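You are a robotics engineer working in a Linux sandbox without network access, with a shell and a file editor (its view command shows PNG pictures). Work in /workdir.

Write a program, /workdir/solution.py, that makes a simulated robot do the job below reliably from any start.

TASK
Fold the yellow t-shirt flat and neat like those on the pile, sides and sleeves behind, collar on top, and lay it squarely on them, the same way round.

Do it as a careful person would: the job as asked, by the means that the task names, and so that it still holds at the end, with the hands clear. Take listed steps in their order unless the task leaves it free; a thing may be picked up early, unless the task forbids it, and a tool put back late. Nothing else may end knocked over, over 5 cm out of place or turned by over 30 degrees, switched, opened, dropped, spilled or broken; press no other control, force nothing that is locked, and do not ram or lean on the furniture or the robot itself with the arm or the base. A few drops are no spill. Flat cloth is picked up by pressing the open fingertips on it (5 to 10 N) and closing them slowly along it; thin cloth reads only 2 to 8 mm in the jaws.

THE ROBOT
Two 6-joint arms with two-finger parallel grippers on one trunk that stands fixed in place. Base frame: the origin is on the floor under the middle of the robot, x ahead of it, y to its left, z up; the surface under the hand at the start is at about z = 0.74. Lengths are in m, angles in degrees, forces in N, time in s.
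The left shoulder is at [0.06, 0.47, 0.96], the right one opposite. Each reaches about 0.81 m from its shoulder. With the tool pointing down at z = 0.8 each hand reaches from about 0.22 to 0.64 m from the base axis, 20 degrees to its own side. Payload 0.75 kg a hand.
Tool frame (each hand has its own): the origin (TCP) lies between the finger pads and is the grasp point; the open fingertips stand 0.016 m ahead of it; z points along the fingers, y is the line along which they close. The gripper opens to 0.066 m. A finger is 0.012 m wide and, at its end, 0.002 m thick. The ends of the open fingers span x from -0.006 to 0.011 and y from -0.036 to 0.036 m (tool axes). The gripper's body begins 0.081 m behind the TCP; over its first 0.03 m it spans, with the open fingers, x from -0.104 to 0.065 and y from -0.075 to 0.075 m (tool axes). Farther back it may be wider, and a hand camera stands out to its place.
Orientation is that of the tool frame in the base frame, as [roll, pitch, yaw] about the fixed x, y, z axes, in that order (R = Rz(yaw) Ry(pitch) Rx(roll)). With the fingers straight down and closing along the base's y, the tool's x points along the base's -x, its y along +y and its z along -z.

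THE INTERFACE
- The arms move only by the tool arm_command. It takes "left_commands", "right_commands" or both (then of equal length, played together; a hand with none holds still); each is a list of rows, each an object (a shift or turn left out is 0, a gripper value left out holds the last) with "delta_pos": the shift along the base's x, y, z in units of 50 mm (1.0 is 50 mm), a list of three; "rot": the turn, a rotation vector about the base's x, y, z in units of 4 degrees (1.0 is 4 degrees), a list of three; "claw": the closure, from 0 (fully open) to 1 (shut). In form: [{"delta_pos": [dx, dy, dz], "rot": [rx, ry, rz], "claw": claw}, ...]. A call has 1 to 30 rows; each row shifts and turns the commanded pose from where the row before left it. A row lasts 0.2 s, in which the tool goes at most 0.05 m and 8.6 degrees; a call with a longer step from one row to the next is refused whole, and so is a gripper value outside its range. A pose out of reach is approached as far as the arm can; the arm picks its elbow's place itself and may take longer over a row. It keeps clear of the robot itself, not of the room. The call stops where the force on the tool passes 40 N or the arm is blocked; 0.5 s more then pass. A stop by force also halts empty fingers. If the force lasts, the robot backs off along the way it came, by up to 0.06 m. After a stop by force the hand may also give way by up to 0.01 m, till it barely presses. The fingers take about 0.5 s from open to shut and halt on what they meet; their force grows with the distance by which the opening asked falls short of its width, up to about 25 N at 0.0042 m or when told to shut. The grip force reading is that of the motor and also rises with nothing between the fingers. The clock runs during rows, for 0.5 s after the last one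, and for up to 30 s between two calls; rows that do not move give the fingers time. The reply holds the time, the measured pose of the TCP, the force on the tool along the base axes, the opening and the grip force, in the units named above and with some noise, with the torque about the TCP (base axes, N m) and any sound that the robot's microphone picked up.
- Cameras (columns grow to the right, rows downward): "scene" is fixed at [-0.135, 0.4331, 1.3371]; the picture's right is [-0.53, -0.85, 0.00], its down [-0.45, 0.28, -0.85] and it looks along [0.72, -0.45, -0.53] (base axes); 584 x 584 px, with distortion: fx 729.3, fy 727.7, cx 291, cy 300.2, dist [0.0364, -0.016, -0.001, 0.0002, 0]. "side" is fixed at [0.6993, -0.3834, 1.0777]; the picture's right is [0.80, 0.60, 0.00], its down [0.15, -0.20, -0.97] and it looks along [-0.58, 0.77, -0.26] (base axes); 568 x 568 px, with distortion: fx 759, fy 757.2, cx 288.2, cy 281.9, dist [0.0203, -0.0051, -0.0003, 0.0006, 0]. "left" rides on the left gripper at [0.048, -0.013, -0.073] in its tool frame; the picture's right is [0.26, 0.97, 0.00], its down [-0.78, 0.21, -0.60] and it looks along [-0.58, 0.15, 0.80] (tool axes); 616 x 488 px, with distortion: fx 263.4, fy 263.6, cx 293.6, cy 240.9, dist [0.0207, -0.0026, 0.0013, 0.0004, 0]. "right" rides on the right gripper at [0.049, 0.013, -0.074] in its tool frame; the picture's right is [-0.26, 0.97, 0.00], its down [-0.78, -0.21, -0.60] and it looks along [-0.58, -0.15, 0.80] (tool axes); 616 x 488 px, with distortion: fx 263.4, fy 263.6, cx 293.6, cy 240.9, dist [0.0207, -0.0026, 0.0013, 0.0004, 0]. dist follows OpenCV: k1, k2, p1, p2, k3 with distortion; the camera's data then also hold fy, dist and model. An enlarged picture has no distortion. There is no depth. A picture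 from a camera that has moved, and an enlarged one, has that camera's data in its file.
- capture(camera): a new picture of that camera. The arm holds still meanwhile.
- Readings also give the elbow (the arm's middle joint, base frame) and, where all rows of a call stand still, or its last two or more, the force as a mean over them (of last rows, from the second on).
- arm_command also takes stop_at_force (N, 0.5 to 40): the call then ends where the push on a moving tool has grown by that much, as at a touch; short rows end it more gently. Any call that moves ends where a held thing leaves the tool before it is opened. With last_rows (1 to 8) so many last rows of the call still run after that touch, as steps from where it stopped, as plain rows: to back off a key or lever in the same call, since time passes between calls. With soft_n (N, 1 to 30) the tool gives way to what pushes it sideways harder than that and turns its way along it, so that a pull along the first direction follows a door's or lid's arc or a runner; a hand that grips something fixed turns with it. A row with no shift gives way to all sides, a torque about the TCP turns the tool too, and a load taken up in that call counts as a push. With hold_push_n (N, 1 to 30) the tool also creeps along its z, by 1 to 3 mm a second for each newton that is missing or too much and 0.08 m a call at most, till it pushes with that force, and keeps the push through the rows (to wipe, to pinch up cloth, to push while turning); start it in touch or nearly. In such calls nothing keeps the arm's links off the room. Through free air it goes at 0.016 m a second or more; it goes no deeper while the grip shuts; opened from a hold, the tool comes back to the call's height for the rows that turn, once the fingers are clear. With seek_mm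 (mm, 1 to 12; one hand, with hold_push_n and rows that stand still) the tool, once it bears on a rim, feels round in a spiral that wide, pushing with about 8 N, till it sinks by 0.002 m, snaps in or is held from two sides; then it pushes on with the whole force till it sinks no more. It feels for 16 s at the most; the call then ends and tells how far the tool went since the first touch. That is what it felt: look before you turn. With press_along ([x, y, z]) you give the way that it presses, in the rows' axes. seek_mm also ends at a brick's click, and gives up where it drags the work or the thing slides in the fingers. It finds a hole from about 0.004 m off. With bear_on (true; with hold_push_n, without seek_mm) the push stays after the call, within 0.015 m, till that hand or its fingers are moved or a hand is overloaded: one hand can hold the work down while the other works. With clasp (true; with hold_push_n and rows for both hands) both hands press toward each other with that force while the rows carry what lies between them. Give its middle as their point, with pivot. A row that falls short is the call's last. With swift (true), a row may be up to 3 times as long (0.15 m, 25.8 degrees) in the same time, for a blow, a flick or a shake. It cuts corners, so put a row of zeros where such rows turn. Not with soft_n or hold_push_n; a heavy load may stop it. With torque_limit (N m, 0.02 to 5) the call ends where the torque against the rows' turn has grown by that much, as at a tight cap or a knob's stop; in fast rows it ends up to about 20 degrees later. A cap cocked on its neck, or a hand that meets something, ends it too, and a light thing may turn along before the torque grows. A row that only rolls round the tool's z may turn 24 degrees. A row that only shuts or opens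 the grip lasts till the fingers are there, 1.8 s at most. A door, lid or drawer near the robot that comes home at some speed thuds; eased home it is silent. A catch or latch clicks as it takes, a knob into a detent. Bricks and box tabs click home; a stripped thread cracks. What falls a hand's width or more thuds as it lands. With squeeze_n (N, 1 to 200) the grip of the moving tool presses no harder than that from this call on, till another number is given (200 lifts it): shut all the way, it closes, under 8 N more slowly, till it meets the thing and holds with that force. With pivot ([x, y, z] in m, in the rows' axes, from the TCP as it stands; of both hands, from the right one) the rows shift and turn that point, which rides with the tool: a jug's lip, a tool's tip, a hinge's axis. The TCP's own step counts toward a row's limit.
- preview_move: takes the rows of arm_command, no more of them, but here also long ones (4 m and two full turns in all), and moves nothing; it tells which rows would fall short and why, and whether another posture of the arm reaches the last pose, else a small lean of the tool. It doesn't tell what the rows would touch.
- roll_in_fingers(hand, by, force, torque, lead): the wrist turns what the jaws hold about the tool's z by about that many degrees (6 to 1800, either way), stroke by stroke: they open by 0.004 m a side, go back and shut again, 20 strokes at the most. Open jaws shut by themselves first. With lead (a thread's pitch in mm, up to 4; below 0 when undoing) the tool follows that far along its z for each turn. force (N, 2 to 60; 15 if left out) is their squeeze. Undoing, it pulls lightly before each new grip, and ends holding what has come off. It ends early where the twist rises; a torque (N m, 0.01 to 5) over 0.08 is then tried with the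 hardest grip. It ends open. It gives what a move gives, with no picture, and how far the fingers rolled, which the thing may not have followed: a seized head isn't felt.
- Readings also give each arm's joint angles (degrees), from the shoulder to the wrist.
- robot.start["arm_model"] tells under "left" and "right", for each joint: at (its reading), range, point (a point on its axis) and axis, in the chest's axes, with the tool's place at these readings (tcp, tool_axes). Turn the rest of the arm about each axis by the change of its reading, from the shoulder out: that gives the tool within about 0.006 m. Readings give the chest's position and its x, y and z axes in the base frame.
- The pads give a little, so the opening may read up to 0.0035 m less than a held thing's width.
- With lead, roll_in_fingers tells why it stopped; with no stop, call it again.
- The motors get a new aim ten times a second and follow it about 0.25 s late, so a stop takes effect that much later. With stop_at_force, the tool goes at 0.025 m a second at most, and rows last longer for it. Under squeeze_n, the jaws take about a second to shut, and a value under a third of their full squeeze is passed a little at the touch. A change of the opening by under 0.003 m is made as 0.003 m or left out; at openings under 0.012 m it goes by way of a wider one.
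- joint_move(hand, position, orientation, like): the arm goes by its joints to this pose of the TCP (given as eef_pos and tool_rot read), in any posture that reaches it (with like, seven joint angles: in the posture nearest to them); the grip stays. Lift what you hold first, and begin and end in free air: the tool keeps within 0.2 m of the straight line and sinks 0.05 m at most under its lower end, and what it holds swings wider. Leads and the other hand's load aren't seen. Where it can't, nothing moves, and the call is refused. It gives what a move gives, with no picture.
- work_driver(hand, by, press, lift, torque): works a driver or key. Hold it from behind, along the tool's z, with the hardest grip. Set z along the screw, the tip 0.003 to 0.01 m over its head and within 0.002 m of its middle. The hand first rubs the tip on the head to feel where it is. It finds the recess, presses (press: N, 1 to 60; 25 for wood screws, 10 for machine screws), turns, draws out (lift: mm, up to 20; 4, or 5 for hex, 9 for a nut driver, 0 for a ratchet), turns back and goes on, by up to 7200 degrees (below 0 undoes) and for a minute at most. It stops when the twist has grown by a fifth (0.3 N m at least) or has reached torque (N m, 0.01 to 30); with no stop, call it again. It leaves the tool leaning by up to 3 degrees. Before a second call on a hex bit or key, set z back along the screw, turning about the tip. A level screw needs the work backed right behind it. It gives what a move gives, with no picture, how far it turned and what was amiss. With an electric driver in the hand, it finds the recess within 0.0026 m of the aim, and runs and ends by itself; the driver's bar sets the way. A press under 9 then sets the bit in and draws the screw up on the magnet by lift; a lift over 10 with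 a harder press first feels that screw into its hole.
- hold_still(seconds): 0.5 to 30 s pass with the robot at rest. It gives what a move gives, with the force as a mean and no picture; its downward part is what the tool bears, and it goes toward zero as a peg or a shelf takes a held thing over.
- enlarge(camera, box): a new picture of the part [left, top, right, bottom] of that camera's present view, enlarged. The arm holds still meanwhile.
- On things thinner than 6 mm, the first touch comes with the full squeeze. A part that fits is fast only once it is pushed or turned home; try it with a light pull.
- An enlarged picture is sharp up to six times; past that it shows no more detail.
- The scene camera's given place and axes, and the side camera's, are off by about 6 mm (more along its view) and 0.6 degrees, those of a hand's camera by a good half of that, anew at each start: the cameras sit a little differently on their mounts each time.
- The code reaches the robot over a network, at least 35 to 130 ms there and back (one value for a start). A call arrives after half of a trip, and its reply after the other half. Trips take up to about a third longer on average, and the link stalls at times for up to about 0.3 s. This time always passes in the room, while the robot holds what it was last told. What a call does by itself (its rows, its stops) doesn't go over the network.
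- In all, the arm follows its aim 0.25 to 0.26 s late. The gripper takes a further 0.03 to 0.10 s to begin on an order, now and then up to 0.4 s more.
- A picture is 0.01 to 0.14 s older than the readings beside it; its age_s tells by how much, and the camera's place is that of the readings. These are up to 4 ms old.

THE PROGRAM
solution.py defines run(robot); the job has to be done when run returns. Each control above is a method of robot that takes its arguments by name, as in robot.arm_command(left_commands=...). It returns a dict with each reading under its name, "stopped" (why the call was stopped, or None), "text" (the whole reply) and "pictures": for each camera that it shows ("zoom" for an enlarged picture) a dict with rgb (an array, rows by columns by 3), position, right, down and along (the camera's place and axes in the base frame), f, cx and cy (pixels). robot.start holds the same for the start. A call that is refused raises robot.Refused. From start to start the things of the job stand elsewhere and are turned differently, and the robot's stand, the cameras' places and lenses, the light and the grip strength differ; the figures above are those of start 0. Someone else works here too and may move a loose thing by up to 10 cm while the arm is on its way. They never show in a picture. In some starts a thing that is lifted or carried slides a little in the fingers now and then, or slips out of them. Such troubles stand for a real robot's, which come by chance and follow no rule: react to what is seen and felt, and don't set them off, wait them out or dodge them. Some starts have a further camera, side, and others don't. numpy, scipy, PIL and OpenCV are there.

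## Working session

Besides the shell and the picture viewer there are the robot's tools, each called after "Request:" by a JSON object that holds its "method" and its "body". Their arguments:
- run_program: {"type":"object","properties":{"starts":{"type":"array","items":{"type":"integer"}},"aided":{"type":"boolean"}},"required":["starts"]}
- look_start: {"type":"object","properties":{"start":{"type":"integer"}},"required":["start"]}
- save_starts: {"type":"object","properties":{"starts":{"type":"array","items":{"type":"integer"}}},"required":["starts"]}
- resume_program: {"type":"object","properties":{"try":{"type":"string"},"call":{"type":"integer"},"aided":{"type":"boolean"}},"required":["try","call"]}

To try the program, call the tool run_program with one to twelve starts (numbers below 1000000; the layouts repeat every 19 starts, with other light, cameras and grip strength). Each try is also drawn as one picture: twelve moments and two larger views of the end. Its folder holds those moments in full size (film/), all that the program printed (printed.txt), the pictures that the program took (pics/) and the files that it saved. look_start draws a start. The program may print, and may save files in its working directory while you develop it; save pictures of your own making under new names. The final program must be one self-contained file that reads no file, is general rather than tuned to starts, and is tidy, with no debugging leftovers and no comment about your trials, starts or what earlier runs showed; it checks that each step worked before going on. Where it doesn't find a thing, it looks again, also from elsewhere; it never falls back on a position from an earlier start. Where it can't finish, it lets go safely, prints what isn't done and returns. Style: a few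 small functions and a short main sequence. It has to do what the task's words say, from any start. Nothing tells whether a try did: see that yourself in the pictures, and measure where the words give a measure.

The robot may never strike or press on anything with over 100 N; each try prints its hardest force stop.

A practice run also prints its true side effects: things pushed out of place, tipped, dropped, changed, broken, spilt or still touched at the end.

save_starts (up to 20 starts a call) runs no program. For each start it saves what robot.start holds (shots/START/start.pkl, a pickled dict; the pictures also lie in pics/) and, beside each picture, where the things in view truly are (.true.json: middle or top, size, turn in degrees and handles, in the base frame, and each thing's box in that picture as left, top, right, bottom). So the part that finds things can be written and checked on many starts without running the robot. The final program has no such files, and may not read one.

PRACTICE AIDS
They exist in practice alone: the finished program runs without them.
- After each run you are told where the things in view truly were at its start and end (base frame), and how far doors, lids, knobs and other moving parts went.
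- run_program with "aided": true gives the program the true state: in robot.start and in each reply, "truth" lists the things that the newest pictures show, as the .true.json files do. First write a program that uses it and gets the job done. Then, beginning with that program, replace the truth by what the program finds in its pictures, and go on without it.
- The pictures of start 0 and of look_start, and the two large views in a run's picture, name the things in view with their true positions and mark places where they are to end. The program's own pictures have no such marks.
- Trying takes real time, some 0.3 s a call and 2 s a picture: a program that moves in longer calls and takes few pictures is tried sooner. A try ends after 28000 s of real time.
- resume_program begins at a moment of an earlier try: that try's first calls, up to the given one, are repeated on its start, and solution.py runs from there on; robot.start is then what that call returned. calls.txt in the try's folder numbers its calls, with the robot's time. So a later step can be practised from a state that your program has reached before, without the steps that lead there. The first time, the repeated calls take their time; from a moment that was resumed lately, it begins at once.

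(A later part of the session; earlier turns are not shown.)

```bash
cd /workdir; ls -t dev | head -30; cat dev/lay.py; python dev/lay.py 049; cat src/z_dev.py
```

```text
hm.py
mkstarts.py
fitt.py
fake.py
stick.py
ride.py
perr.py
hem.py
seq.py
mkres.py
lay.py
pushes.py
simplan.py
layreach.py
res.sh
pushfit.py
allfake.sh
votes.py
first.py
plan.py
half.py
fake2.py
show.py
maps.py
cov.py
t1.py
cal3.pkl
cal3.py
cal2.py
cal1.pkl
import sys,glob,re,numpy as np
def loc(p,h,q): c,s=np.cos(np.radians(h)),np.sin(np.radians(h)); d=np.subtract(q[:2],p[:2]); return np.array([c*d[0]+s*d[1],-s*d[0]+c*d[1]])
for r in [r for a in sys.argv[1:] for r in sorted(glob.glob('/workdir/runs/'+a+'_*'),key=lambda p:int(p.split('start')[1]))]:
    T=open(r+'/log.txt').read()
    if ' on pile' not in T: continue
    a,b=T.split(' on pile',1); pile=re.findall(r' pile: shirt=\((.*)\)',a)[-1]; P=re.search(r'PILE (.*)',b)[1]; P=eval(P)
    F=re.findall(r'FULL (.*)',b); s=''
    if F and P:
        t=eval(F[-1])[0]; C=np.array([loc(P[0][0],P[0][1],c) for c in t['corners']]); C=np.array([C[np.argmax(C@d)] for d in ((1,1),(1,-1),(-1,1),(-1,-1))])
        s='TL TR BL BR '+' '.join('%3.0f,%3.0f'%tuple(1000*(abs(c)-[0.1145,0.0945])) for c in C)+' neck %.0f'%(1000*loc(P[0][0],P[0][1],t['neck'])[1])+' top %.0f'%(1000*t['top_z']-782)
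    m=re.search(r'hang2: .*miss=(\S+)',a); miss=np.round(1000*np.array(eval(m[1]))).astype(int)
    half=re.findall(r' half: shirt=\((.*)\) fold=(\S+)',a)[-1]
    print(r.split('start')[1],pile,'fold',half[1][2:5],'lean',np.round(eval(re.search(r'lean=(\S+)',b)[1])[0]),'z',miss[:,2],s)
110 0.421 -0.117 -18.4 fold 211 lean [34. -8.] z [-16 -22] TL TR BL BR  -3,  6 -21, -6 -31, -2  -5,-14 neck -13 top 30
111 0.402 -0.121 -17.6 fold 217 lean [ 34. -10.] z [-14 -19] TL TR BL BR   3, -6 -22, -9 -18, 11 -10,-31 neck 2 top 30
112 0.425 -0.124 -16.2 fold 215 lean [ 37. -14.] z [-17 -19] TL TR BL BR -39, 17 -20, -7   7,-22   1,  1 neck 8 top 27
114 0.407 -0.116 -19.8 fold 213 lean [33. -7.] z [-13 -20] TL TR BL BR -13,  6 -18, -2 -17, -7  -1,-18 neck -5 top 30
116 0.376 -0.118 -18.7 fold 205 lean [31. -7.] z [-15 -18] TL TR BL BR  -6,  0 -17, -2 -10,-15   0, -6 neck 4 top 33
117 0.385 -0.122 -15.9 fold 209 lean [ 33. -12.] z [-17 -20] TL TR BL BR  -3, -4 -26,  2 -27, -5   1,-11 neck -13 top 37
118 0.422 -0.130 -24.1 fold 208 lean [36. -6.] z [-16 -20] TL TR BL BR -35, 11 -36, -2  15,-19  12, -6 neck -4 top 28
119 0.416 -0.117 -17.8 fold 210 lean [35. -9.] z [-16 -21] TL TR BL BR -30,  8 -25, -6  12,-16   8, -6 neck 1 top 28
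120 0.410 -0.120 -18.0 fold 215 lean [ 35. -10.] z [-16 -16] TL TR BL BR -23,  5 -26, -3   3, -2  -1,-10 neck -6 top 27
122 0.387 -0.122 -14.5 fold 215 lean [ 33. -13.] z [-14 -15] TL TR BL BR -14,  5 -23, -2  -9,  5 -11,-18 neck -2 top 30
124 0.376 -0.117 -20.5 fold 216 lean [31. -5.] z [-13 -17] TL TR BL BR -33,  6 -22, -9   2, -9   0,  0 neck -7 top 29
130 0.407 -0.120 -16.1 fold 218 lean [ 34. -11.] z [-13 -21] TL TR BL BR -18, 14 -31, -2 -14, 13  -4,-29 neck -0 top 26


# ================================================================ dev hooks
import time, pickle, traceback
np.set_printoptions(precision=4, suppress=True, linewidth=200)
V = {}
STARTS = {(-0.135, 0.433, 1.337): 0, (0.104, -0.346, 1.463): 1, (0.295, 0.436, 1.262): 2, (0.626, 0.333, 1.431): 3, (0.745, -0.169, 1.359): 4, (0.698, 0.015, 1.47): 5, (0.296, 0.51, 1.328): 6, (-0.202, 0.481, 1.74): 7, (0.699, -0.052, 1.463): 8, (-0.073, 0.449, 1.241): 9, (0.745, 0.256, 1.363): 10, (0.75, 0.187, 1.454): 11, (0.647, 0.498, 1.273): 12, (0.768, 0.128, 1.384): 13, (-0.015, 0.282, 1.442): 14, (0.724, 0.203, 1.372): 15, (-0.164, -0.468, 1.236): 16, (0.592, 0.421, 1.353): 17, (0.786, 0.131, 1.397): 18, (-0.153, 0.357, 1.328): 19, (0.739, 0.252, 1.375): 20, (0.647, 0.19, 1.41): 21, (0.741, -0.275, 1.35): 22, (0.729, -0.186, 1.401): 23, (0.671, -0.462, 1.378): 24, (0.709, -0.184, 1.435): 25, (0.696, 0.234, 1.448): 26, (0.739, -0.128, 1.428): 27, (0.63, 0.427, 1.291): 28, (0.698, -0.374, 1.247): 29, (0.63, -0.318, 1.339): 30, (0.32, 0.558, 1.271): 31, (0.763, 0.085, 1.392): 32, (0.61, -0.315, 1.464): 33, (0.697, 0.106, 1.44): 34, (-0.019, -0.347, 1.444): 35, (-0.086, 0.422, 1.265): 36, (0.638, 0.364, 1.422): 37, (0.087, -0.34, 1.39): 38, (0.276, -0.512, 1.329): 126, (0.761, -0.182, 1.4): 127, (-0.026, -0.636, 1.697): 90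, (0.706, 0.035, 1.47): 115, (-0.024, -0.432, 1.448): 59, (0.636, 0.302, 1.433): 39, (0.564, -0.549, 1.238): 41, (-0.066, -0.418, 1.395): 97, (0.653, 0.25, 1.445): 131, (-0.066, -0.528, 1.247): 62, (0.656, -0.307, 1.419): 120, (0.738, -0.387, 1.235): 123, (-0.013, -0.401, 1.423): 110, (0.564, 0.45, 1.394): 132, (-0.023, -0.423, 1.468): 111, (0.029, -0.404, 1.436): 112, (-0.014, -0.383, 1.369): 117, (0.735, -0.49, 1.273): 116, (0.739, 0.095, 1.435): 61, (0.706, 0.284, 1.497): 76, (0.783, -0.009, 1.41): 75, (0.6, 0.476, 1.256): 128, (0.707, 0.038, 1.466): 74, (0.675, -0.239, 1.462): 72, (0.013, 0.341, 1.432): 52, (0.231, -0.706, 1.258): 129, (0.688, 0.347, 1.257): 92, (0.734, -0.037, 1.437): 64, (-0.169, 0.444, 1.268): 133, (0.732, 0.415, 1.316): 46, (0.77, -0.311, 1.288): 56, (0.701, 0.414, 1.278): 70, (0.63, -0.443, 1.266): 47, (0.774, 0.452, 1.38): 125, (0.713, -0.318, 1.291): 121, (0.662, -0.378, 1.392): 63, (-0.005, -0.297, 1.421): 85, (0.732, -0.255, 1.336): 118, (-0.073, 0.431, 1.351): 57, (-0.035, 0.361, 1.418): 48, (-0.136, -0.409, 1.309): 54, (0.77, -0.202, 1.374): 113, (-0.068, 0.271, 1.44): 124, (-0.12, -0.402, 1.276): 50, (0.745, 0.233, 1.313): 88, (0.605, -0.439, 1.363): 60, (0.72, -0.08, 1.449): 119, (-0.075, 0.448, 1.327): 84, (-0.1, 0.331, 1.392): 114, (-0.053, 0.408, 1.449): 42, (0.713, 0.35, 1.399): 67, (0.761, 0.291, 1.425): 87, (0.645, 0.425, 1.508): 99, (0.088, 0.225, 1.463): 130, (0.649, 0.509, 1.258): 58, (0.73, 0.127, 1.443): 122, (0.7, 0.425, 1.373): 105, (0.744, 0.198, 1.335): 44}
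_log = open('log.txt', 'w')
_print = print
def print(*a):
    _print(*a, file=_log, flush=True)
    if str(a[0]).startswith('Not done'): _print(*a)
DEV = {'n': 0, 'calls': 0, 'short': []}
_vi, _pi, _ai, _send = View.__init__, Patch.__init__, Arms.__init__, Arms.send
class Spy:
    def __init__(s, robot): s.robot = robot; s.start = robot.start; s.Refused = robot.Refused
    def __getattr__(s, k):
        f = getattr(s.robot, k)
        def g(**kw):
            r = f(**kw); DEV['calls'] += 1; DEV['last'] = r
            if 'truth' in r and r['truth']: DEV['truth'] = r['truth']
            if k == 'arm_command':
                for l in r['text'].split('\n'):
                    if l.strip() and not l.startswith(('t:', 'left_', 'right_', 'chest', 'left joints', 'right joints', 'pictures', 'truth', 'stops so far')): print('   NOTE', l.split(' (the readings')[0][:160], '#%d' % DEV['calls'], [np.round(r[h + '_eef_pos'], 3).tolist() for h in HANDS if h + '_commands' in kw])
            return r
        return g
def _view(s, arms, hand):
    _vi(s, arms, hand); s.rgb = DEV['last']['pictures'][hand]['rgb']
def _patch(s, arms, views, colour, height):
    _pi(s, arms, views, colour, height); s.views = views
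def _arms(s, robot):
    _ai(s, Spy(robot)); DEV['arms'] = s
View.__init__, Patch.__init__, Arms.__init__ = _view, _patch, _arms
def ortho(patch, frame, half, res=0.001):
    arms = DEV['arms']; u, v = np.meshgrid(np.arange(half, -half, -res), np.arange(half, -half, -res), indexing='ij')
    X = np.dstack([frame.origin + np.dstack([u, v]) @ frame.axes, u * 0 + TABLE + patch.height])
    acc = np.zeros(u.shape + (3,)); W = np.zeros(u.shape) + 1e-12
    for w in patch.views:
        place, F = w.camera(arms.error[w.hand]); d = X - place; c = d @ F.T; a = c[..., :2] / np.maximum(c[..., 2:], 1e-3)
        r2 = np.minimum((a * a).sum(2), 4)[..., None]; px = np.clip(a * (1 + w.dist[0] * r2 + w.dist[1] * r2 * r2) * w.lens[[0, 1], [0, 1]] + w.lens[:2, 2], -9, 9999).astype(np.float32)
        ok = cv2.erode(((abs(w.seen['folded']) == 1) | (w.rgb.max(2) > 90)).astype(np.uint8), np.ones((3, 3)))
        k = cv2.remap(ok.astype(np.float32), px, None, cv2.INTER_LINEAR) ** 8 * (d[..., 2] ** 2 / (d * d).sum(2)) ** 24
        acc += k[..., None] * cv2.remap(w.rgb, px, None, cv2.INTER_CUBIC); W += k
    return (acc / W[..., None]).clip(0, 255).astype(np.uint8)[:, :, ::-1].copy()
def fmt(v):
    if isinstance(v, Frame): return '(%.3f %.3f %.1f)' % (*v.origin, v.heading)
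    if isinstance(v, dict): return fmt(list(v.values()))
    return str(np.round(np.array(v, float), 4).tolist()).replace(' ', '')
SNAP = ('hem up', 'hem over', 'parcel up', 'above pile', 'pile mid', 'on pile')
def note(tag, patch=None, **k):
    arms = DEV['arms']; DEV['n'] += 1
    print('#%d t%.0f %s:' % (DEV['calls'], arms.now['t'], tag), *['%s=%s' % (a, fmt(b)) for a, b in k.items()])
    if tag == 'open': print('   ERR', fmt(arms.error))
    if tag == 'offset' and 'truth' in DEV: print('   FULL', [t for t in DEV['truth'] if 'yellow' in t['name']])
    if patch is not None:
        small = tag in ('pile', 'parcel', 'result'); half, res = (0.16, 0.0008) if small else (0.3, 0.0015)
        f = Frame(patch.centre, k['shirt'].heading + (180 if tag == 'parcel' else 0)); im = ortho(patch, f, half, res)
        for q in ((half - f.local(patch.edge[::3])) / res).astype(int):
            if 0 <= q.min() and q.max() < len(im): im[q[0], q[1]] = (255, 255, 0)
        cv2.imwrite('map_%02d_%s.png' % (DEV['n'], tag.replace(' ', '_')), im)
    if tag in SNAP:
        for cam in ('scene', 'side'):
            if cam in arms.robot.start['pictures']: cv2.imwrite('cam_%s_%02d_%s.jpg' % (cam, DEV['n'], tag.replace(' ', '_')), arms.robot.capture(camera=cam)['pictures'][cam]['rgb'][:, :, ::-1])
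    if tag in HAND_SNAP:
        for cam in HANDS: cv2.imwrite('cam_%s_%02d_%s.jpg' % (cam, DEV['n'], tag.replace(' ', '_')), arms.robot.capture(camera=cam)['pictures'][cam]['rgb'][30:330, 150:450, ::-1])
    for t in DEV.get('truth', []):
        if 'yellow' in t['name'] and (patch is not None and patch.colour != 'red' or tag in SNAP): print('   TRUE', fmt(t['own_corners'][:2]), 'gap %.3f' % np.linalg.norm(np.subtract(*t['own_corners'][:2])), 'sl', fmt(t['own_corners'][2:]), 'neck', fmt(t['neck']), 'top', t['top_z'])
    if tag in ('pile', 'result'): print('   PILE', [(t['centre'][:2], t['yaw'] + 90) for t in DEV.get('truth', []) if 'folded' in t['name']])
HAND_SNAP = ()
_run = run
def run(robot):
    t0 = time.time()
    try: DEV['start'] = STARTS.get(tuple(round(float(x), 3) for x in robot.start['pictures']['scene']['position']))
    except Exception: DEV['start'] = None
    if 'variants' in globals(): V.update(variants(DEV['start']))
    print('V', V)
    try: (dev_run if 'dev_run' in globals() else _run)(robot)
    except Exception as e: print(traceback.format_exc()[-1500:]); _print('EXC', repr(e)[:100])
    print('wall %.0f' % (time.time() - t0))
```

```bash
cd /workdir; ls runs | tail -5; ls runs/049* | head -40; for d in runs/049*/*/; do echo $d; grep -h "leftsees" $d/printed.txt | cut -c1-220; done
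```

```text
049_start119
049_start120
049_start122
049_start124
049_start130
runs/049_start110:
calls.txt
cam_left_28_see.jpg
cam_left_29_see.jpg
film
film.png
log.txt
map_01_open.png
map_05_half.png
map_06_half.png
map_07_pile.png
map_17_pile.png
map_27_pile.png
map_30_half.png
map_34_result.png
map_36_result.png
map_38_result.png
map_46_result.png
map_57_result.png
map_65_result.png
pics
printed.txt
solution.py

runs/049_start111:
calls.txt
cam_left_28_see.jpg
cam_left_29_see.jpg
film
film.png
log.txt
map_01_open.png
map_05_half.png
map_06_half.png
map_07_pile.png
map_19_pile.png
map_27_pile.png
map_30_half.png
map_34_result.png
map_36_result.png
runs/049_start110/film/
runs/049_start110/pics/
runs/049_start111/film/
runs/049_start111/pics/
runs/049_start112/film/
runs/049_start112/pics/
runs/049_start114/film/
runs/049_start114/pics/
runs/049_start116/film/
runs/049_start116/pics/
runs/049_start117/film/
runs/049_start117/pics/
runs/049_start118/film/
runs/049_start118/pics/
runs/049_start119/film/
runs/049_start119/pics/
runs/049_start120/film/
runs/049_start120/pics/
runs/049_start122/film/
runs/049_start122/pics/
runs/049_start124/film/
runs/049_start124/pics/
runs/049_start130/film/
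runs/049_start130/pics/grep: runs/049_start110/film//printed.txt: No such file or directory
grep: runs/049_start110/pics//printed.txt: No such file or directory
grep: runs/049_start111/film//printed.txt: No such file or directory
grep: runs/049_start111/pics//printed.txt: No such file or directory
grep: runs/049_start112/film//printed.txt: No such file or directory
grep: runs/049_start112/pics//printed.txt: No such file or directory
grep: runs/049_start114/film//printed.txt: No such file or directory
grep: runs/049_start114/pics//printed.txt: No such file or directory
grep: runs/049_start116/film//printed.txt: No such file or directory
grep: runs/049_start116/pics//printed.txt: No such file or directory
grep: runs/049_start117/film//printed.txt: No such file or directory
grep: runs/049_start117/pics//printed.txt: No such file or directory
grep: runs/049_start118/film//printed.txt: No such file or directory
grep: runs/049_start118/pics//printed.txt: No such file or directory
grep: runs/049_start119/film//printed.txt: No such file or directory
grep: runs/049_start119/pics//printed.txt: No such file or directory
grep: runs/049_start120/film//printed.txt: No such file or directory
grep: runs/049_start120/pics//printed.txt: No such file or directory
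grep: runs/049_start122/film//printed.txt: No such file or directory
grep: runs/049_start122/pics//printed.txt: No such file or directory
grep: runs/049_start124/film//printed.txt: No such file or directory
grep: runs/049_start124/pics//printed.txt: No such file or directory
grep: runs/049_start130/film//printed.txt: No such file or directory
grep: runs/049_start130/pics//printed.txt: No such file or directory
```

```bash
cd /workdir; for d in runs/049_*; do echo $d; grep -hE "leftsees|offset|FULL" $d/log.txt | cut -c1-420 | grep -v FULL; done; grep -h FULL runs/049_start110/log.txt | tail -1
```

```text
runs/049_start110
#106 t117 leftsees: fit=[-0.0049,-0.0091,1.643] at=[-0.0989,-0.0118] n=227.0 sides=[0.0787,-0.0886] lean=[19.9787,6.34]
#108 t119 leftsees: fit=[-0.0042,-0.0001,-1.3304] at=[-0.0982,0.0021] n=265.0 sides=[0.0837,-0.0877] lean=[29.7695,-19.9384]
#140 t160 offset: at=[0.0101,0.0058] turn=1.3204 corners=[[-0.005,-0.0039],[-0.0007,0.002],[0.0194,-0.0095],[0.0151,0.0076]]
#147 t172 offset: at=[0.0087,0.0032] turn=2.3621 corners=[[-0.0037,0.002],[0.0041,-0.0019],[0.0214,-0.0082],[0.0136,0.0083]]
runs/049_start111
#103 t117 leftsees: fit=[-0.0114,-0.0222,0.7635] at=[-0.1054,-0.0234] n=191.0 sides=[0.0678,0.0] lean=[19.2603,7.4117]
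#105 t119 leftsees: fit=[-0.0121,-0.0207,-3.1819] at=[-0.106,-0.0155] n=286.0 sides=[0.0716,-0.1084] lean=[28.7938,-20.0068]
#137 t166 offset: at=[0.0076,0.0146] turn=-5.159 corners=[[-0.0048,-0.0267],[-0.0215,0.0221],[-0.0062,-0.007],[0.0104,0.0024]]
#144 t178 offset: at=[0.0081,0.0136] turn=-3.7832 corners=[[-0.0081,-0.0225],[-0.0203,0.0189],[-0.0042,-0.0082],[0.0081,0.0046]]
runs/049_start112
#103 t115 leftsees: fit=[-0.0043,0.003,2.4958] at=[-0.0982,-0.0011] n=240.0 sides=[0.0894,-0.0784] lean=[21.0272,4.3856]
#105 t117 leftsees: fit=[-0.0048,0.0111,-0.9909] at=[-0.0988,0.0127] n=248.0 sides=[0.088,-0.0766] lean=[30.9161,-22.9533]
#139 t166 offset: at=[-0.0034,-0.0007] turn=4.0792 corners=[[-0.0036,0.0104],[0.0102,-0.0073],[0.0033,-0.0059],[-0.0104,0.0091]]
#146 t178 offset: at=[-0.0053,-0.0005] turn=4.7414 corners=[[-0.0014,0.0126],[0.0147,-0.0076],[0.004,-0.0066],[-0.0121,0.0116]]
runs/049_start114
#106 t116 leftsees: fit=[0.0026,-0.0078,2.136] at=[-0.0913,-0.0113] n=221.0 sides=[0.0796,-0.0901] lean=[18.726,8.5019]
#108 t118 leftsees: fit=[0.0012,-0.0053,-0.7231] at=[-0.0928,-0.0041] n=270.0 sides=[0.0782,-0.0938] lean=[28.3956,-17.7863]
#140 t164 offset: at=[0.0058,0.0081] turn=-2.9895 corners=[[0.0004,-0.0151],[-0.0094,0.0133],[0.0023,-0.003],[0.012,0.0012]]
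#147 t176 offset: at=[0.0047,0.0052] turn=-1.6107 corners=[[0.0002,-0.0081],[-0.0052,0.0088],[0.0041,-0.0015],[0.0095,0.0022]]
runs/049_start116
#110 t120 leftsees: fit=[-0.0035,0.0002,2.4079] at=[-0.0975,-0.0038] n=226.0 sides=[0.0864,-0.0784] lean=[18.069,9.7216]
#112 t122 leftsees: fit=[-0.0033,0.0094,-0.5713] at=[-0.0973,0.0103] n=254.0 sides=[0.0889,-0.0785] lean=[26.6759,-16.9227]
#145 t168 offset: at=[0.0077,-0.0023] turn=2.3386 corners=[[-0.003,0.0054],[0.0046,-0.0092],[0.02,-0.0047],[0.0124,0.0009]]
#152 t179 offset: at=[0.0077,-0.002] turn=1.8293 corners=[[-0.0025,0.0045],[0.0034,-0.0075],[0.0188,-0.0034],[0.0128,0.0004]]
runs/049_start117
#109 t120 leftsees: fit=[-0.0001,-0.0086,1.8671] at=[-0.094,-0.0116] n=229.0 sides=[0.0788,-0.0878] lean=[18.8596,7.8969]
#111 t122 leftsees: fit=[0.002,-0.0009,-1.3416] at=[-0.092,0.0013] n=253.0 sides=[0.0792,-0.0889] lean=[28.0357,-20.6915]
#143 t169 offset: at=[0.0052,0.0013] turn=-2.3421 corners=[[0.0028,-0.0055],[-0.0049,0.0069],[0.0055,0.0042],[0.0133,-0.0028]]
#150 t180 offset: at=[0.0046,0.0004] turn=-2.4701 corners=[[0.0049,-0.0038],[-0.0034,0.0073],[0.0058,0.0066],[0.0141,-0.003]]
runs/049_start118
#105 t115 leftsees: fit=[-0.006,-0.0038,2.3838] at=[-0.0999,-0.0077] n=225.0 sides=[0.0844,-0.0825] lean=[20.8975,4.5136]
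#107 t117 leftsees: fit=[-0.0063,0.0064,-1.4573] at=[-0.1003,0.0088] n=260.0 sides=[0.0861,-0.0823] lean=[29.8068,-19.9675]
#139 t165 offset: at=[-0.0026,-0.0014] turn=1.7809 corners=[[0.0028,0.0088],[0.0089,-0.0013],[0.0037,0.0015],[-0.0024,0.006]]
#146 t177 offset: at=[-0.0114,-0.0006] turn=2.7129 corners=[[0.0103,0.0127],[0.0199,0.0002],[-0.003,0.0015],[-0.0125,0.0114]]
runs/049_start119
#100 t116 leftsees: fit=[0.0044,0.0046,3.1594] at=[-0.0895,-0.0006] n=235.0 sides=[0.0917,-0.0774] lean=[19.8515,6.4967]
#102 t118 leftsees: fit=[0.001,0.0146,-0.0032] at=[-0.093,0.0146] n=249.0 sides=[0.0903,-0.0758] lean=[29.4748,-19.842]
#134 t165 offset: at=[-0.0031,0.0023] turn=3.1851 corners=[[0.0034,0.0014],[0.0136,-0.0073],[0.0074,-0.012],[-0.0028,0.006]]
#141 t176 offset: at=[-0.0075,0.0013] turn=2.8295 corners=[[0.0087,0.0036],[0.018,-0.0057],[0.003,-0.0083],[-0.0063,0.0062]]
runs/049_start120
#106 t121 leftsees: fit=[-0.0011,-0.0062,1.9542] at=[-0.0951,-0.0094] n=231.0 sides=[0.0826,-0.0877] lean=[19.8382,6.4292]
#108 t123 leftsees: fit=[-0.0035,0.0027,-1.386] at=[-0.0975,0.005] n=263.0 sides=[0.084,-0.087] lean=[29.1989,-20.0032]
#139 t170 offset: at=[0.0022,0.0035] turn=-0.7197 corners=[[-0.0027,-0.0055],[-0.005,0.0043],[-0.0006,-0.0027],[0.0017,0.0015]]
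#146 t182 offset: at=[-0.0003,0.002] turn=-0.1617 corners=[[0.0011,-0.0015],[0.0006,0.0031],[0.0,-0.0009],[0.0006,0.0025]]
runs/049_start122
#104 t116 leftsees: fit=[-0.0068,-0.0139,0.5379] at=[-0.1008,-0.0148] n=227.0 sides=[0.0739,-0.0951] lean=[19.028,7.4198]
#106 t118 leftsees: fit=[-0.0072,-0.0122,-2.7513] at=[-0.1011,-0.0077] n=262.0 sides=[0.0739,-0.0979] lean=[28.2235,-21.1698]
#139 t166 offset: at=[0.0076,0.0066] turn=-2.8013 corners=[[-0.0025,-0.0077],[-0.0121,0.0167],[0.003,0.0035],[0.0127,0.0054]]
#146 t178 offset: at=[0.0062,0.0057] turn=-1.3413 corners=[[-0.003,-0.0044],[-0.0076,0.0123],[0.0048,0.001],[0.0094,0.0069]]
runs/049_start124
#87 t94 leftsees: fit=[-0.0001,0.0005,2.1952] at=[-0.094,-0.0031] n=221.0 sides=[0.0879,-0.0772] lean=[18.3672,9.1459]
#89 t95 leftsees: fit=[-0.0028,0.0084,-1.3963] at=[-0.0968,0.0107] n=258.0 sides=[0.0874,-0.0795] lean=[26.3609,-15.5948]
#122 t142 offset: at=[-0.0039,-0.0001] turn=1.6782 corners=[[-0.0,0.0059],[0.0057,-0.001],[-0.0021,-0.0007],[-0.0078,0.0056]]
#129 t154 offset: at=[-0.0063,-0.0012] turn=2.7459 corners=[[0.0022,0.0096],[0.0116,-0.0038],[-0.001,-0.0014],[-0.0103,0.0072]]
runs/049_start130
#104 t120 leftsees: fit=[-0.0084,-0.0222,1.1701] at=[-0.1024,-0.0241] n=186.0 sides=[0.0682,0.0] lean=[19.4666,6.9835]
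#106 t122 leftsees: fit=[-0.0101,-0.0203,-2.4818] at=[-0.104,-0.0163] n=284.0 sides=[0.068,-0.1086] lean=[29.4143,-21.3583]
#138 t169 offset: at=[0.0065,0.0092] turn=-2.3625 corners=[[-0.0045,-0.0113],[-0.0125,0.0163],[0.0005,-0.002],[0.0085,0.007]]
#145 t181 offset: at=[0.003,0.0121] turn=-4.4335 corners=[[0.0028,-0.0183],[-0.0123,0.0235],[-0.0062,-0.0008],[0.0089,0.006]]
   FULL [{'name': 'yellow t-shirt', 'centre': [0.423, -0.118, 0.793], 'corners': [[0.48, -0.237, 0.802], [0.558, -0.064, 0.795], [0.371, -0.008, 0.797], [0.29, -0.163, 0.799]], 'top_z': 0.812, 'own_corners': [[0.53, -0.141, 0.783], [0.497, -0.164, 0.788], [0.425, -0.07, 0.792], [0.477, -0.177, 0.788]], 'lies_open': 0.28, 'neck': [0.52, -0.171, 0.786]}]
```

```bash
cd /workdir; cat dev/first.py; python dev/first.py 049 result -1 330 4; cat dev/stick.py; python dev/stick.py 049
```

```text
# usage: first.py run tag idx size cols  -> montage of the idx-th map with the tag
import sys,glob,cv2,numpy as np
run,tag,idx,size,c=sys.argv[1],sys.argv[2],int(sys.argv[3]),int(sys.argv[4]),int(sys.argv[5]); I=[]
for r in sorted(glob.glob('/workdir/runs/'+run+'_*'),key=lambda p:int(p.split('start')[1])):
    fs=sorted(glob.glob(r+'/*'+tag+'*.*g'))
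    if not fs or idx>=len(fs): continue
    im=cv2.resize(cv2.imread(fs[idx]),(size,size),interpolation=cv2.INTER_AREA); cv2.putText(im,r.split('start')[1],(3,16),0,0.6,(0,255,0),2); I.append(im)
I+=[I[0]*0]*(-len(I)%c)
cv2.imwrite('/workdir/pics/m.png',np.vstack([np.hstack(I[i:i+c]) for i in range(0,len(I),c)]))
# outline of the last result map: robust rectangle, what sticks out per side, fill
import sys,glob,cv2,numpy as np
from scipy.optimize import least_squares
def outline(im):
    b,g,r=cv2.split(np.log(cv2.GaussianBlur(im.astype(np.float32),(0,0),1)+6)); y=((g-b>0.45)&(g-b-1.4*(r-g)>0.25)).astype(np.uint8)
    y=cv2.morphologyEx(y,cv2.MORPH_OPEN,np.ones((3,3))); c=max(cv2.findContours(y,0,1)[0],key=cv2.contourArea); m=cv2.drawContours(y*0,[c],-1,1,-1)
    h=cv2.drawContours(y*0,[cv2.convexHull(c)],-1,1,-1); m|=h&(r-g>0.5)
    return m
def rate(m,res):
    c=max(cv2.findContours(m,0,1)[0],key=cv2.contourArea)[:,0]; P=-c[:,::-1]*res*1000.; P-=P.mean(0)
    def uv(x): a=np.radians(x[2]); return (P-x[:2])@np.array([[np.cos(a),-np.sin(a)],[np.sin(a),np.cos(a)]])
    x=least_squares(lambda x:(abs(uv(x))-x[3:]/2).max(1),[0,0,0,220,190],loss='cauchy',f_scale=3).x; Q=uv(x)
    return 'body %3.0f x %3.0f  full %3.0f x %3.0f  out: collar %2.0f fold %2.0f left %2.0f right %2.0f fill %.2f'%(x[3],x[4],*np.ptp(Q,axis=0),Q[:,0].max()-x[3]/2,-Q[:,0].min()-x[3]/2,Q[:,1].max()-x[4]/2,-Q[:,1].min()-x[4]/2,m.sum()*(res*1000)**2/np.prod(np.ptp(Q,axis=0)))
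if __name__=='__main__':
  for r in [r for a in sys.argv[1:] for r in sorted(glob.glob('/workdir/runs/'+a+'_*'),key=lambda p:int(p.split('start')[1]))]:
    fs=sorted(glob.glob(r+'/map_*result*'),key=lambda f:int(f.split('map_')[1].split('_')[0]))
    if fs: print(r.split('start')[1],rate(outline(cv2.imread(fs[-1])),0.0008))
110 body 225 x 182  full 244 x 190  out: collar  6 fold 14 left  4 right  4 fill 0.85
111 body 212 x 178  full 219 x 185  out: collar  5 fold  2 left  5 right  3 fill 0.93
112 body 217 x 187  full 230 x 196  out: collar 10 fold  3 left  6 right  3 fill 0.90
114 body 215 x 180  full 231 x 190  out: collar 12 fold  4 left  5 right  4 fill 0.88
116 body 225 x 181  full 245 x 189  out: collar 15 fold  5 left  3 right  5 fill 0.89
117 body 223 x 187  full 241 x 192  out: collar 14 fold  5 left  3 right  2 fill 0.89
118 body 219 x 186  full 234 x 202  out: collar 14 fold  2 left 11 right  6 fill 0.87
119 body 224 x 181  full 238 x 188  out: collar 11 fold  3 left  4 right  3 fill 0.91
120 body 218 x 182  full 231 x 187  out: collar 12 fold  2 left  2 right  2 fill 0.92
122 body 218 x 189  full 233 x 199  out: collar 11 fold  3 left  6 right  3 fill 0.89
124 body 218 x 187  full 233 x 194  out: collar 12 fold  3 left  2 right  4 fill 0.91
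130 body 212 x 182  full 226 x 191  out: collar 11 fold  4 left  4 right  6 fill 0.89
```

View /workdir/pics/m.png

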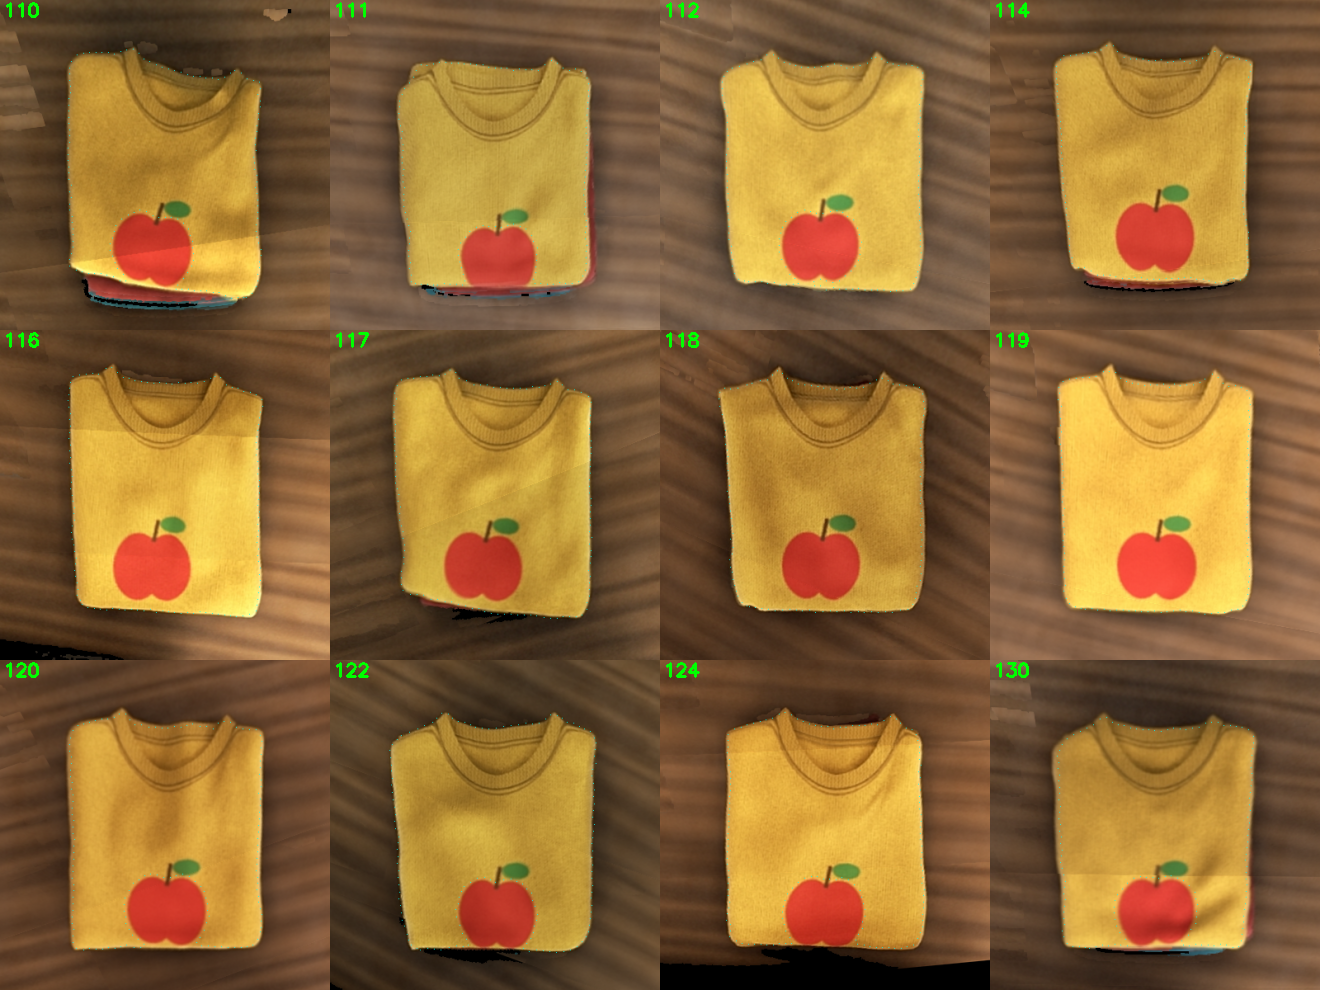

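```bash
cd /workdir; grep -vE "^#[0-9]+ t[0-9]+ (z|z0|plan|push|pushed):|PILE" runs/049_start110/log.txt | cut -c1-260 | head -40;  grep -vE "^#[0-9]+ t[0-9]+ (z|z0|plan|push|pushed):|PILE" runs/049_start117/log.txt | cut -c1-260 | head -28; python - <<'E'
import cv2,glob,numpy as np
I=[]
for s in (110,117,120):
    fs=sorted(glob.glob(f'runs/049_start{s}/map_*'))
    row=[cv2.resize(cv2.imread(f),(400,400)) for f in [[f for f in fs if 'half' in f][0],[f for f in fs if 'half' in f][-1],[f for f in fs if 'result' in f][0]]]
    I.append(np.hstack(row))
cv2.imwrite('pics/m.png',np.vstack(I))
E
```

```text
V {'n': 110}
#12 t8 open: shirt=(0.254 -0.138 21.6) misfit=0.0015
   ERR [[-0.0037,0.0196,-0.0448,-0.0037,0.0006,0.0005,-0.0025,0.002,-0.0016,0.0027],[0.0209,0.0449,0.0398,0.0056,-0.0006,-0.0005,-0.0021,-0.0019,0.0071,0.0026]]
   TRUE [[0.194,0.017,0.742],[0.313,-0.294,0.742]] gap 0.333 sl [[0.667,-0.251,0.743],[0.486,0.221,0.743]] neck [0.659,0.017,0.742] top 0.748
#22 t22 pinch: widths=[0.0056,0.0042] miss=[[0.0035,-0.0031,-0.0005],[0.0045,0.0029,-0.0036]]
#23 t25 hang1: widths=[0.0027,0.0039] z=[1.0,0.9938]
#24 t29 laid: widths=[0.0027,0.0039]
#35 t37 half: shirt=(0.100 0.080 2.8) fold=0.2109 misfit=0.02 area=0.079
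   TRUE [[0.504,0.265,0.742],[0.523,-0.058,0.744]] gap 0.324 sl [[0.422,-0.088,0.741],[0.42,0.264,0.741]] neck [0.531,0.089,0.743] top 0.765
#54 t58 half: shirt=(0.407 0.486 -82.6) fold=0.2117 misfit=0.0193 area=0.0795
   TRUE [[0.626,0.098,0.742],[0.307,0.052,0.745]] gap 0.322 sl [[0.267,0.151,0.741],[0.62,0.183,0.741]] neck [0.453,0.056,0.744] top 0.763
#61 t64 pile: shirt=(0.501 -0.513 -4.7) length=0.2183 width=0.1786
#83 t89 pile: shirt=(0.447 -0.328 37.5) length=0.2156 width=0.1788
#103 t112 pile: shirt=(0.421 -0.117 -18.4) length=0.2207 width=0.1798
#106 t117 leftsees: fit=[-0.0049,-0.0091,1.643] at=[-0.0989,-0.0118] n=227.0 sides=[0.0787,-0.0886] lean=[19.9787,6.34]
#108 t119 leftsees: fit=[-0.0042,-0.0001,-1.3304] at=[-0.0982,0.0021] n=265.0 sides=[0.0837,-0.0877] lean=[29.7695,-19.9384]
#118 t127 half: shirt=(0.407 0.486 -82.6) fold=0.2115 misfit=0.0182 area=0.0794
   TRUE [[0.626,0.098,0.742],[0.307,0.052,0.745]] gap 0.322 sl [[0.267,0.151,0.741],[0.62,0.183,0.741]] neck [0.453,0.056,0.744] top 0.763
#127 t139 pinch: widths=[0.0048,0.0065] miss=[[0.0007,-0.0012,-0.0003],[0.0042,0.0065,-0.0045]]
#128 t143 hang2: widths=[0.0043,0.006] miss=[[0.0059,0.0008,-0.0158],[0.0035,0.0091,-0.0215]] lean=[56.2171,12.3219]
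#131 t150 on pile: widths=[0.0042,0.0053] lean=[[33.7821,-7.5537],[-6.0,15.0]]
#140 t160 result: shirt=(0.433 -0.115 -17.0) length=0.2435 width=0.1872
   TRUE [[0.531,-0.142,0.783],[0.497,-0.164,0.788]] gap 0.041 sl [[0.427,-0.069,0.792],[0.478,-0.177,0.787]] neck [0.52,-0.17,0.785] top 0.819
#140 t160 offset: at=[0.0101,0.0058] turn=1.3204 corners=[[-0.005,-0.0039],[-0.0007,0.002],[0.0194,-0.0095],[0.0151,0.0076]]
   FULL [{'name': 'yellow t-shirt', 'centre': [0.424, -0.117, 0.794], 'corners': [[0.481, -0.236, 0.803], [0.56, -0.065, 0.794], [0.374, -0.006, 0.8], [0.293, -0.16, 0.804]], 'top_z': 0.819, 'own_corners': [[0.531, -0.142, 0.783], [0.497, -0.164, 0.788], [0.42
#147 t172 result: shirt=(0.430 -0.117 -16.0) length=0.2468 width=0.1893
   TRUE [[0.53,-0.141,0.783],[0.497,-0.164,0.788]] gap 0.041 sl [[0.425,-0.07,0.792],[0.477,-0.177,0.788]] neck [0.52,-0.171,0.786] top 0.812
#147 t172 offset: at=[0.0087,0.0032] turn=2.3621 corners=[[-0.0037,0.002],[0.0041,-0.0019],[0.0214,-0.0082],[0.0136,0.0083]]
   FULL [{'name': 'yellow t-shirt', 'centre': [0.423, -0.118, 0.793], 'corners': [[0.48, -0.237, 0.802], [0.558, -0.064, 0.795], [0.371, -0.008, 0.797], [0.29, -0.163, 0.799]], 'top_z': 0.812, 'own_corners': [[0.53, -0.141, 0.783], [0.497, -0.164, 0.788], [0.4
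#153 t176 result: shirt=(0.430 -0.117 -16.1) length=0.245 width=0.1889
   TRUE [[0.53,-0.141,0.783],[0.497,-0.164,0.788]] gap 0.041 sl [[0.425,-0.07,0.792],[0.477,-0.177,0.788]] neck [0.52,-0.171,0.786] top 0.812
#172 t199 result: shirt=(0.437 -0.210 11.9) length=0.2418 width=0.1892
   TRUE [[0.532,-0.18,0.783],[0.514,-0.216,0.789]] gap 0.041 sl [[0.405,-0.169,0.792],[0.503,-0.237,0.788]] neck [0.537,-0.211,0.785] top 0.812
#192 t222 result: shirt=(0.487 -0.427 18.2) length=0.2405 width=0.1902
   TRUE [[0.578,-0.382,0.783],[0.563,-0.421,0.788]] gap 0.042 sl [[0.451,-0.386,0.792],[0.555,-0.442,0.787]] neck [0.587,-0.413,0.785] top 0.813
#209 t242 result: shirt=(0.495 -0.523 -1.9) length=0.2408 width=0.1872
   TRUE [[0.595,-0.509,0.783],[0.568,-0.54,0.788]] gap 0.041 sl [[0.474,-0.469,0.792],[0.553,-0.558,0.787]] neck [0.593,-0.541,0.784] top 0.813
wall 1388
V {'n': 117}
#12 t8 open: shirt=(0.238 0.035 2.7) misfit=0.0016
   ERR [[0.0188,0.0085,-0.0387,0.034,0.0,-0.0006,-0.0016,-0.0016,0.0022,0.0021],[-0.0031,0.034,0.0091,0.0712,-0.0,0.0006,-0.0025,-0.0009,0.0002,0.0016]]
   TRUE [[0.234,0.202,0.742],[0.25,-0.13,0.742]] gap 0.332 sl [[0.6,-0.199,0.743],[0.575,0.305,0.743]] neck [0.676,0.057,0.742] top 0.748
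#22 t23 pinch: widths=[0.0055,0.0045] miss=[[0.0043,-0.002,-0.0001],[0.0045,0.0039,-0.0033]]
#23 t25 hang1: widths=[0.0053,0.0042] z=[0.9967,0.9757]
#24 t29 laid: widths=[0.0053,0.0042]
#35 t37 half: shirt=(0.100 0.094 0.6) fold=0.2094 misfit=0.0095 area=0.0831
   TRUE [[0.509,0.266,0.742],[0.517,-0.062,0.742]] gap 0.328 sl [[0.431,-0.094,0.741],[0.43,0.27,0.741]] neck [0.537,0.1,0.742] top 0.772
#55 t60 half: shirt=(0.408 0.481 -82.6) fold=0.2099 misfit=0.008 area=0.0839
   TRUE [[0.624,0.099,0.742],[0.299,0.056,0.742]] gap 0.328 sl [[0.249,0.144,0.741],[0.62,0.182,0.741]] neck [0.463,0.052,0.742] top 0.767
#62 t66 pile: shirt=(0.413 -0.474 -16.5) length=0.2179 width=0.1784
#84 t90 pile: shirt=(0.400 -0.303 26.9) length=0.2175 width=0.1787
#106 t115 pile: shirt=(0.385 -0.122 -15.9) length=0.2191 width=0.1795
#109 t120 leftsees: fit=[-0.0001,-0.0086,1.8671] at=[-0.094,-0.0116] n=229.0 sides=[0.0788,-0.0878] lean=[18.8596,7.8969]
#111 t122 leftsees: fit=[0.002,-0.0009,-1.3416] at=[-0.092,0.0013] n=253.0 sides=[0.0792,-0.0889] lean=[28.0357,-20.6915]
#121 t130 half: shirt=(0.408 0.481 -82.7) fold=0.2098 misfit=0.0085 area=0.084
   TRUE [[0.624,0.099,0.742],[0.299,0.056,0.742]] gap 0.328 sl [[0.249,0.144,0.741],[0.62,0.182,0.741]] neck [0.463,0.052,0.742] top 0.767
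#130 t146 pinch: widths=[0.005,0.0062] miss=[[0.0014,-0.0012,0.0008],[0.0021,0.0063,-0.0026]]
#131 t151 hang2: widths=[0.0044,0.0051] miss=[[0.0003,-0.0006,-0.0168],[-0.0002,0.0069,-0.0203]] lean=[56.3154,6.384]
#134 t157 on pile: widths=[0.0041,0.005] lean=[[33.2413,-11.8099],[-6.0,15.0]]
#143 t169 result: shirt=(0.390 -0.123 -18.2) length=0.2376 width=0.1905
   TRUE [[0.492,-0.134,0.783],[0.456,-0.168,0.783]] gap 0.050 sl [[0.409,-0.085,0.791],[0.431,-0.166,0.782]] neck [0.489,-0.166,0.783] top 0.824
#143 t169 offset: at=[0.0052,0.0013] turn=-2.3421 corners=[[0.0028,-0.0055],[-0.0049,0.0069],[0.0055,0.0042],[0.0133,-0.0028]]
   FULL [{'name': 'yellow t-shirt', 'centre': [0.388, -0.121, 0.794], 'corners': [[0.45, -0.24, 0.805], [0.523, -0.069, 0.792], [0.331, -0.013, 0.808], [0.256, -0.166, 0.799]], 'top_z': 0.824, 'own_corners': [[0.492, -0.134, 0.783], [0.456, -0.168, 0.783], [0.
#150 t180 result: shirt=(0.389 -0.123 -18.3) length=0.2399 width=0.1927
   TRUE [[0.492,-0.134,0.783],[0.456,-0.168,0.783]] gap 0.050 sl [[0.409,-0.085,0.791],[0.43,-0.166,0.782]] neck [0.489,-0.167,0.783] top 0.819
#150 t180 offset: at=[0.0046,0.0004] turn=-2.4701 corners=[[0.0049,-0.0038],[-0.0034,0.0073],[0.0058,0.0066],[0.0141,-0.003]]
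```

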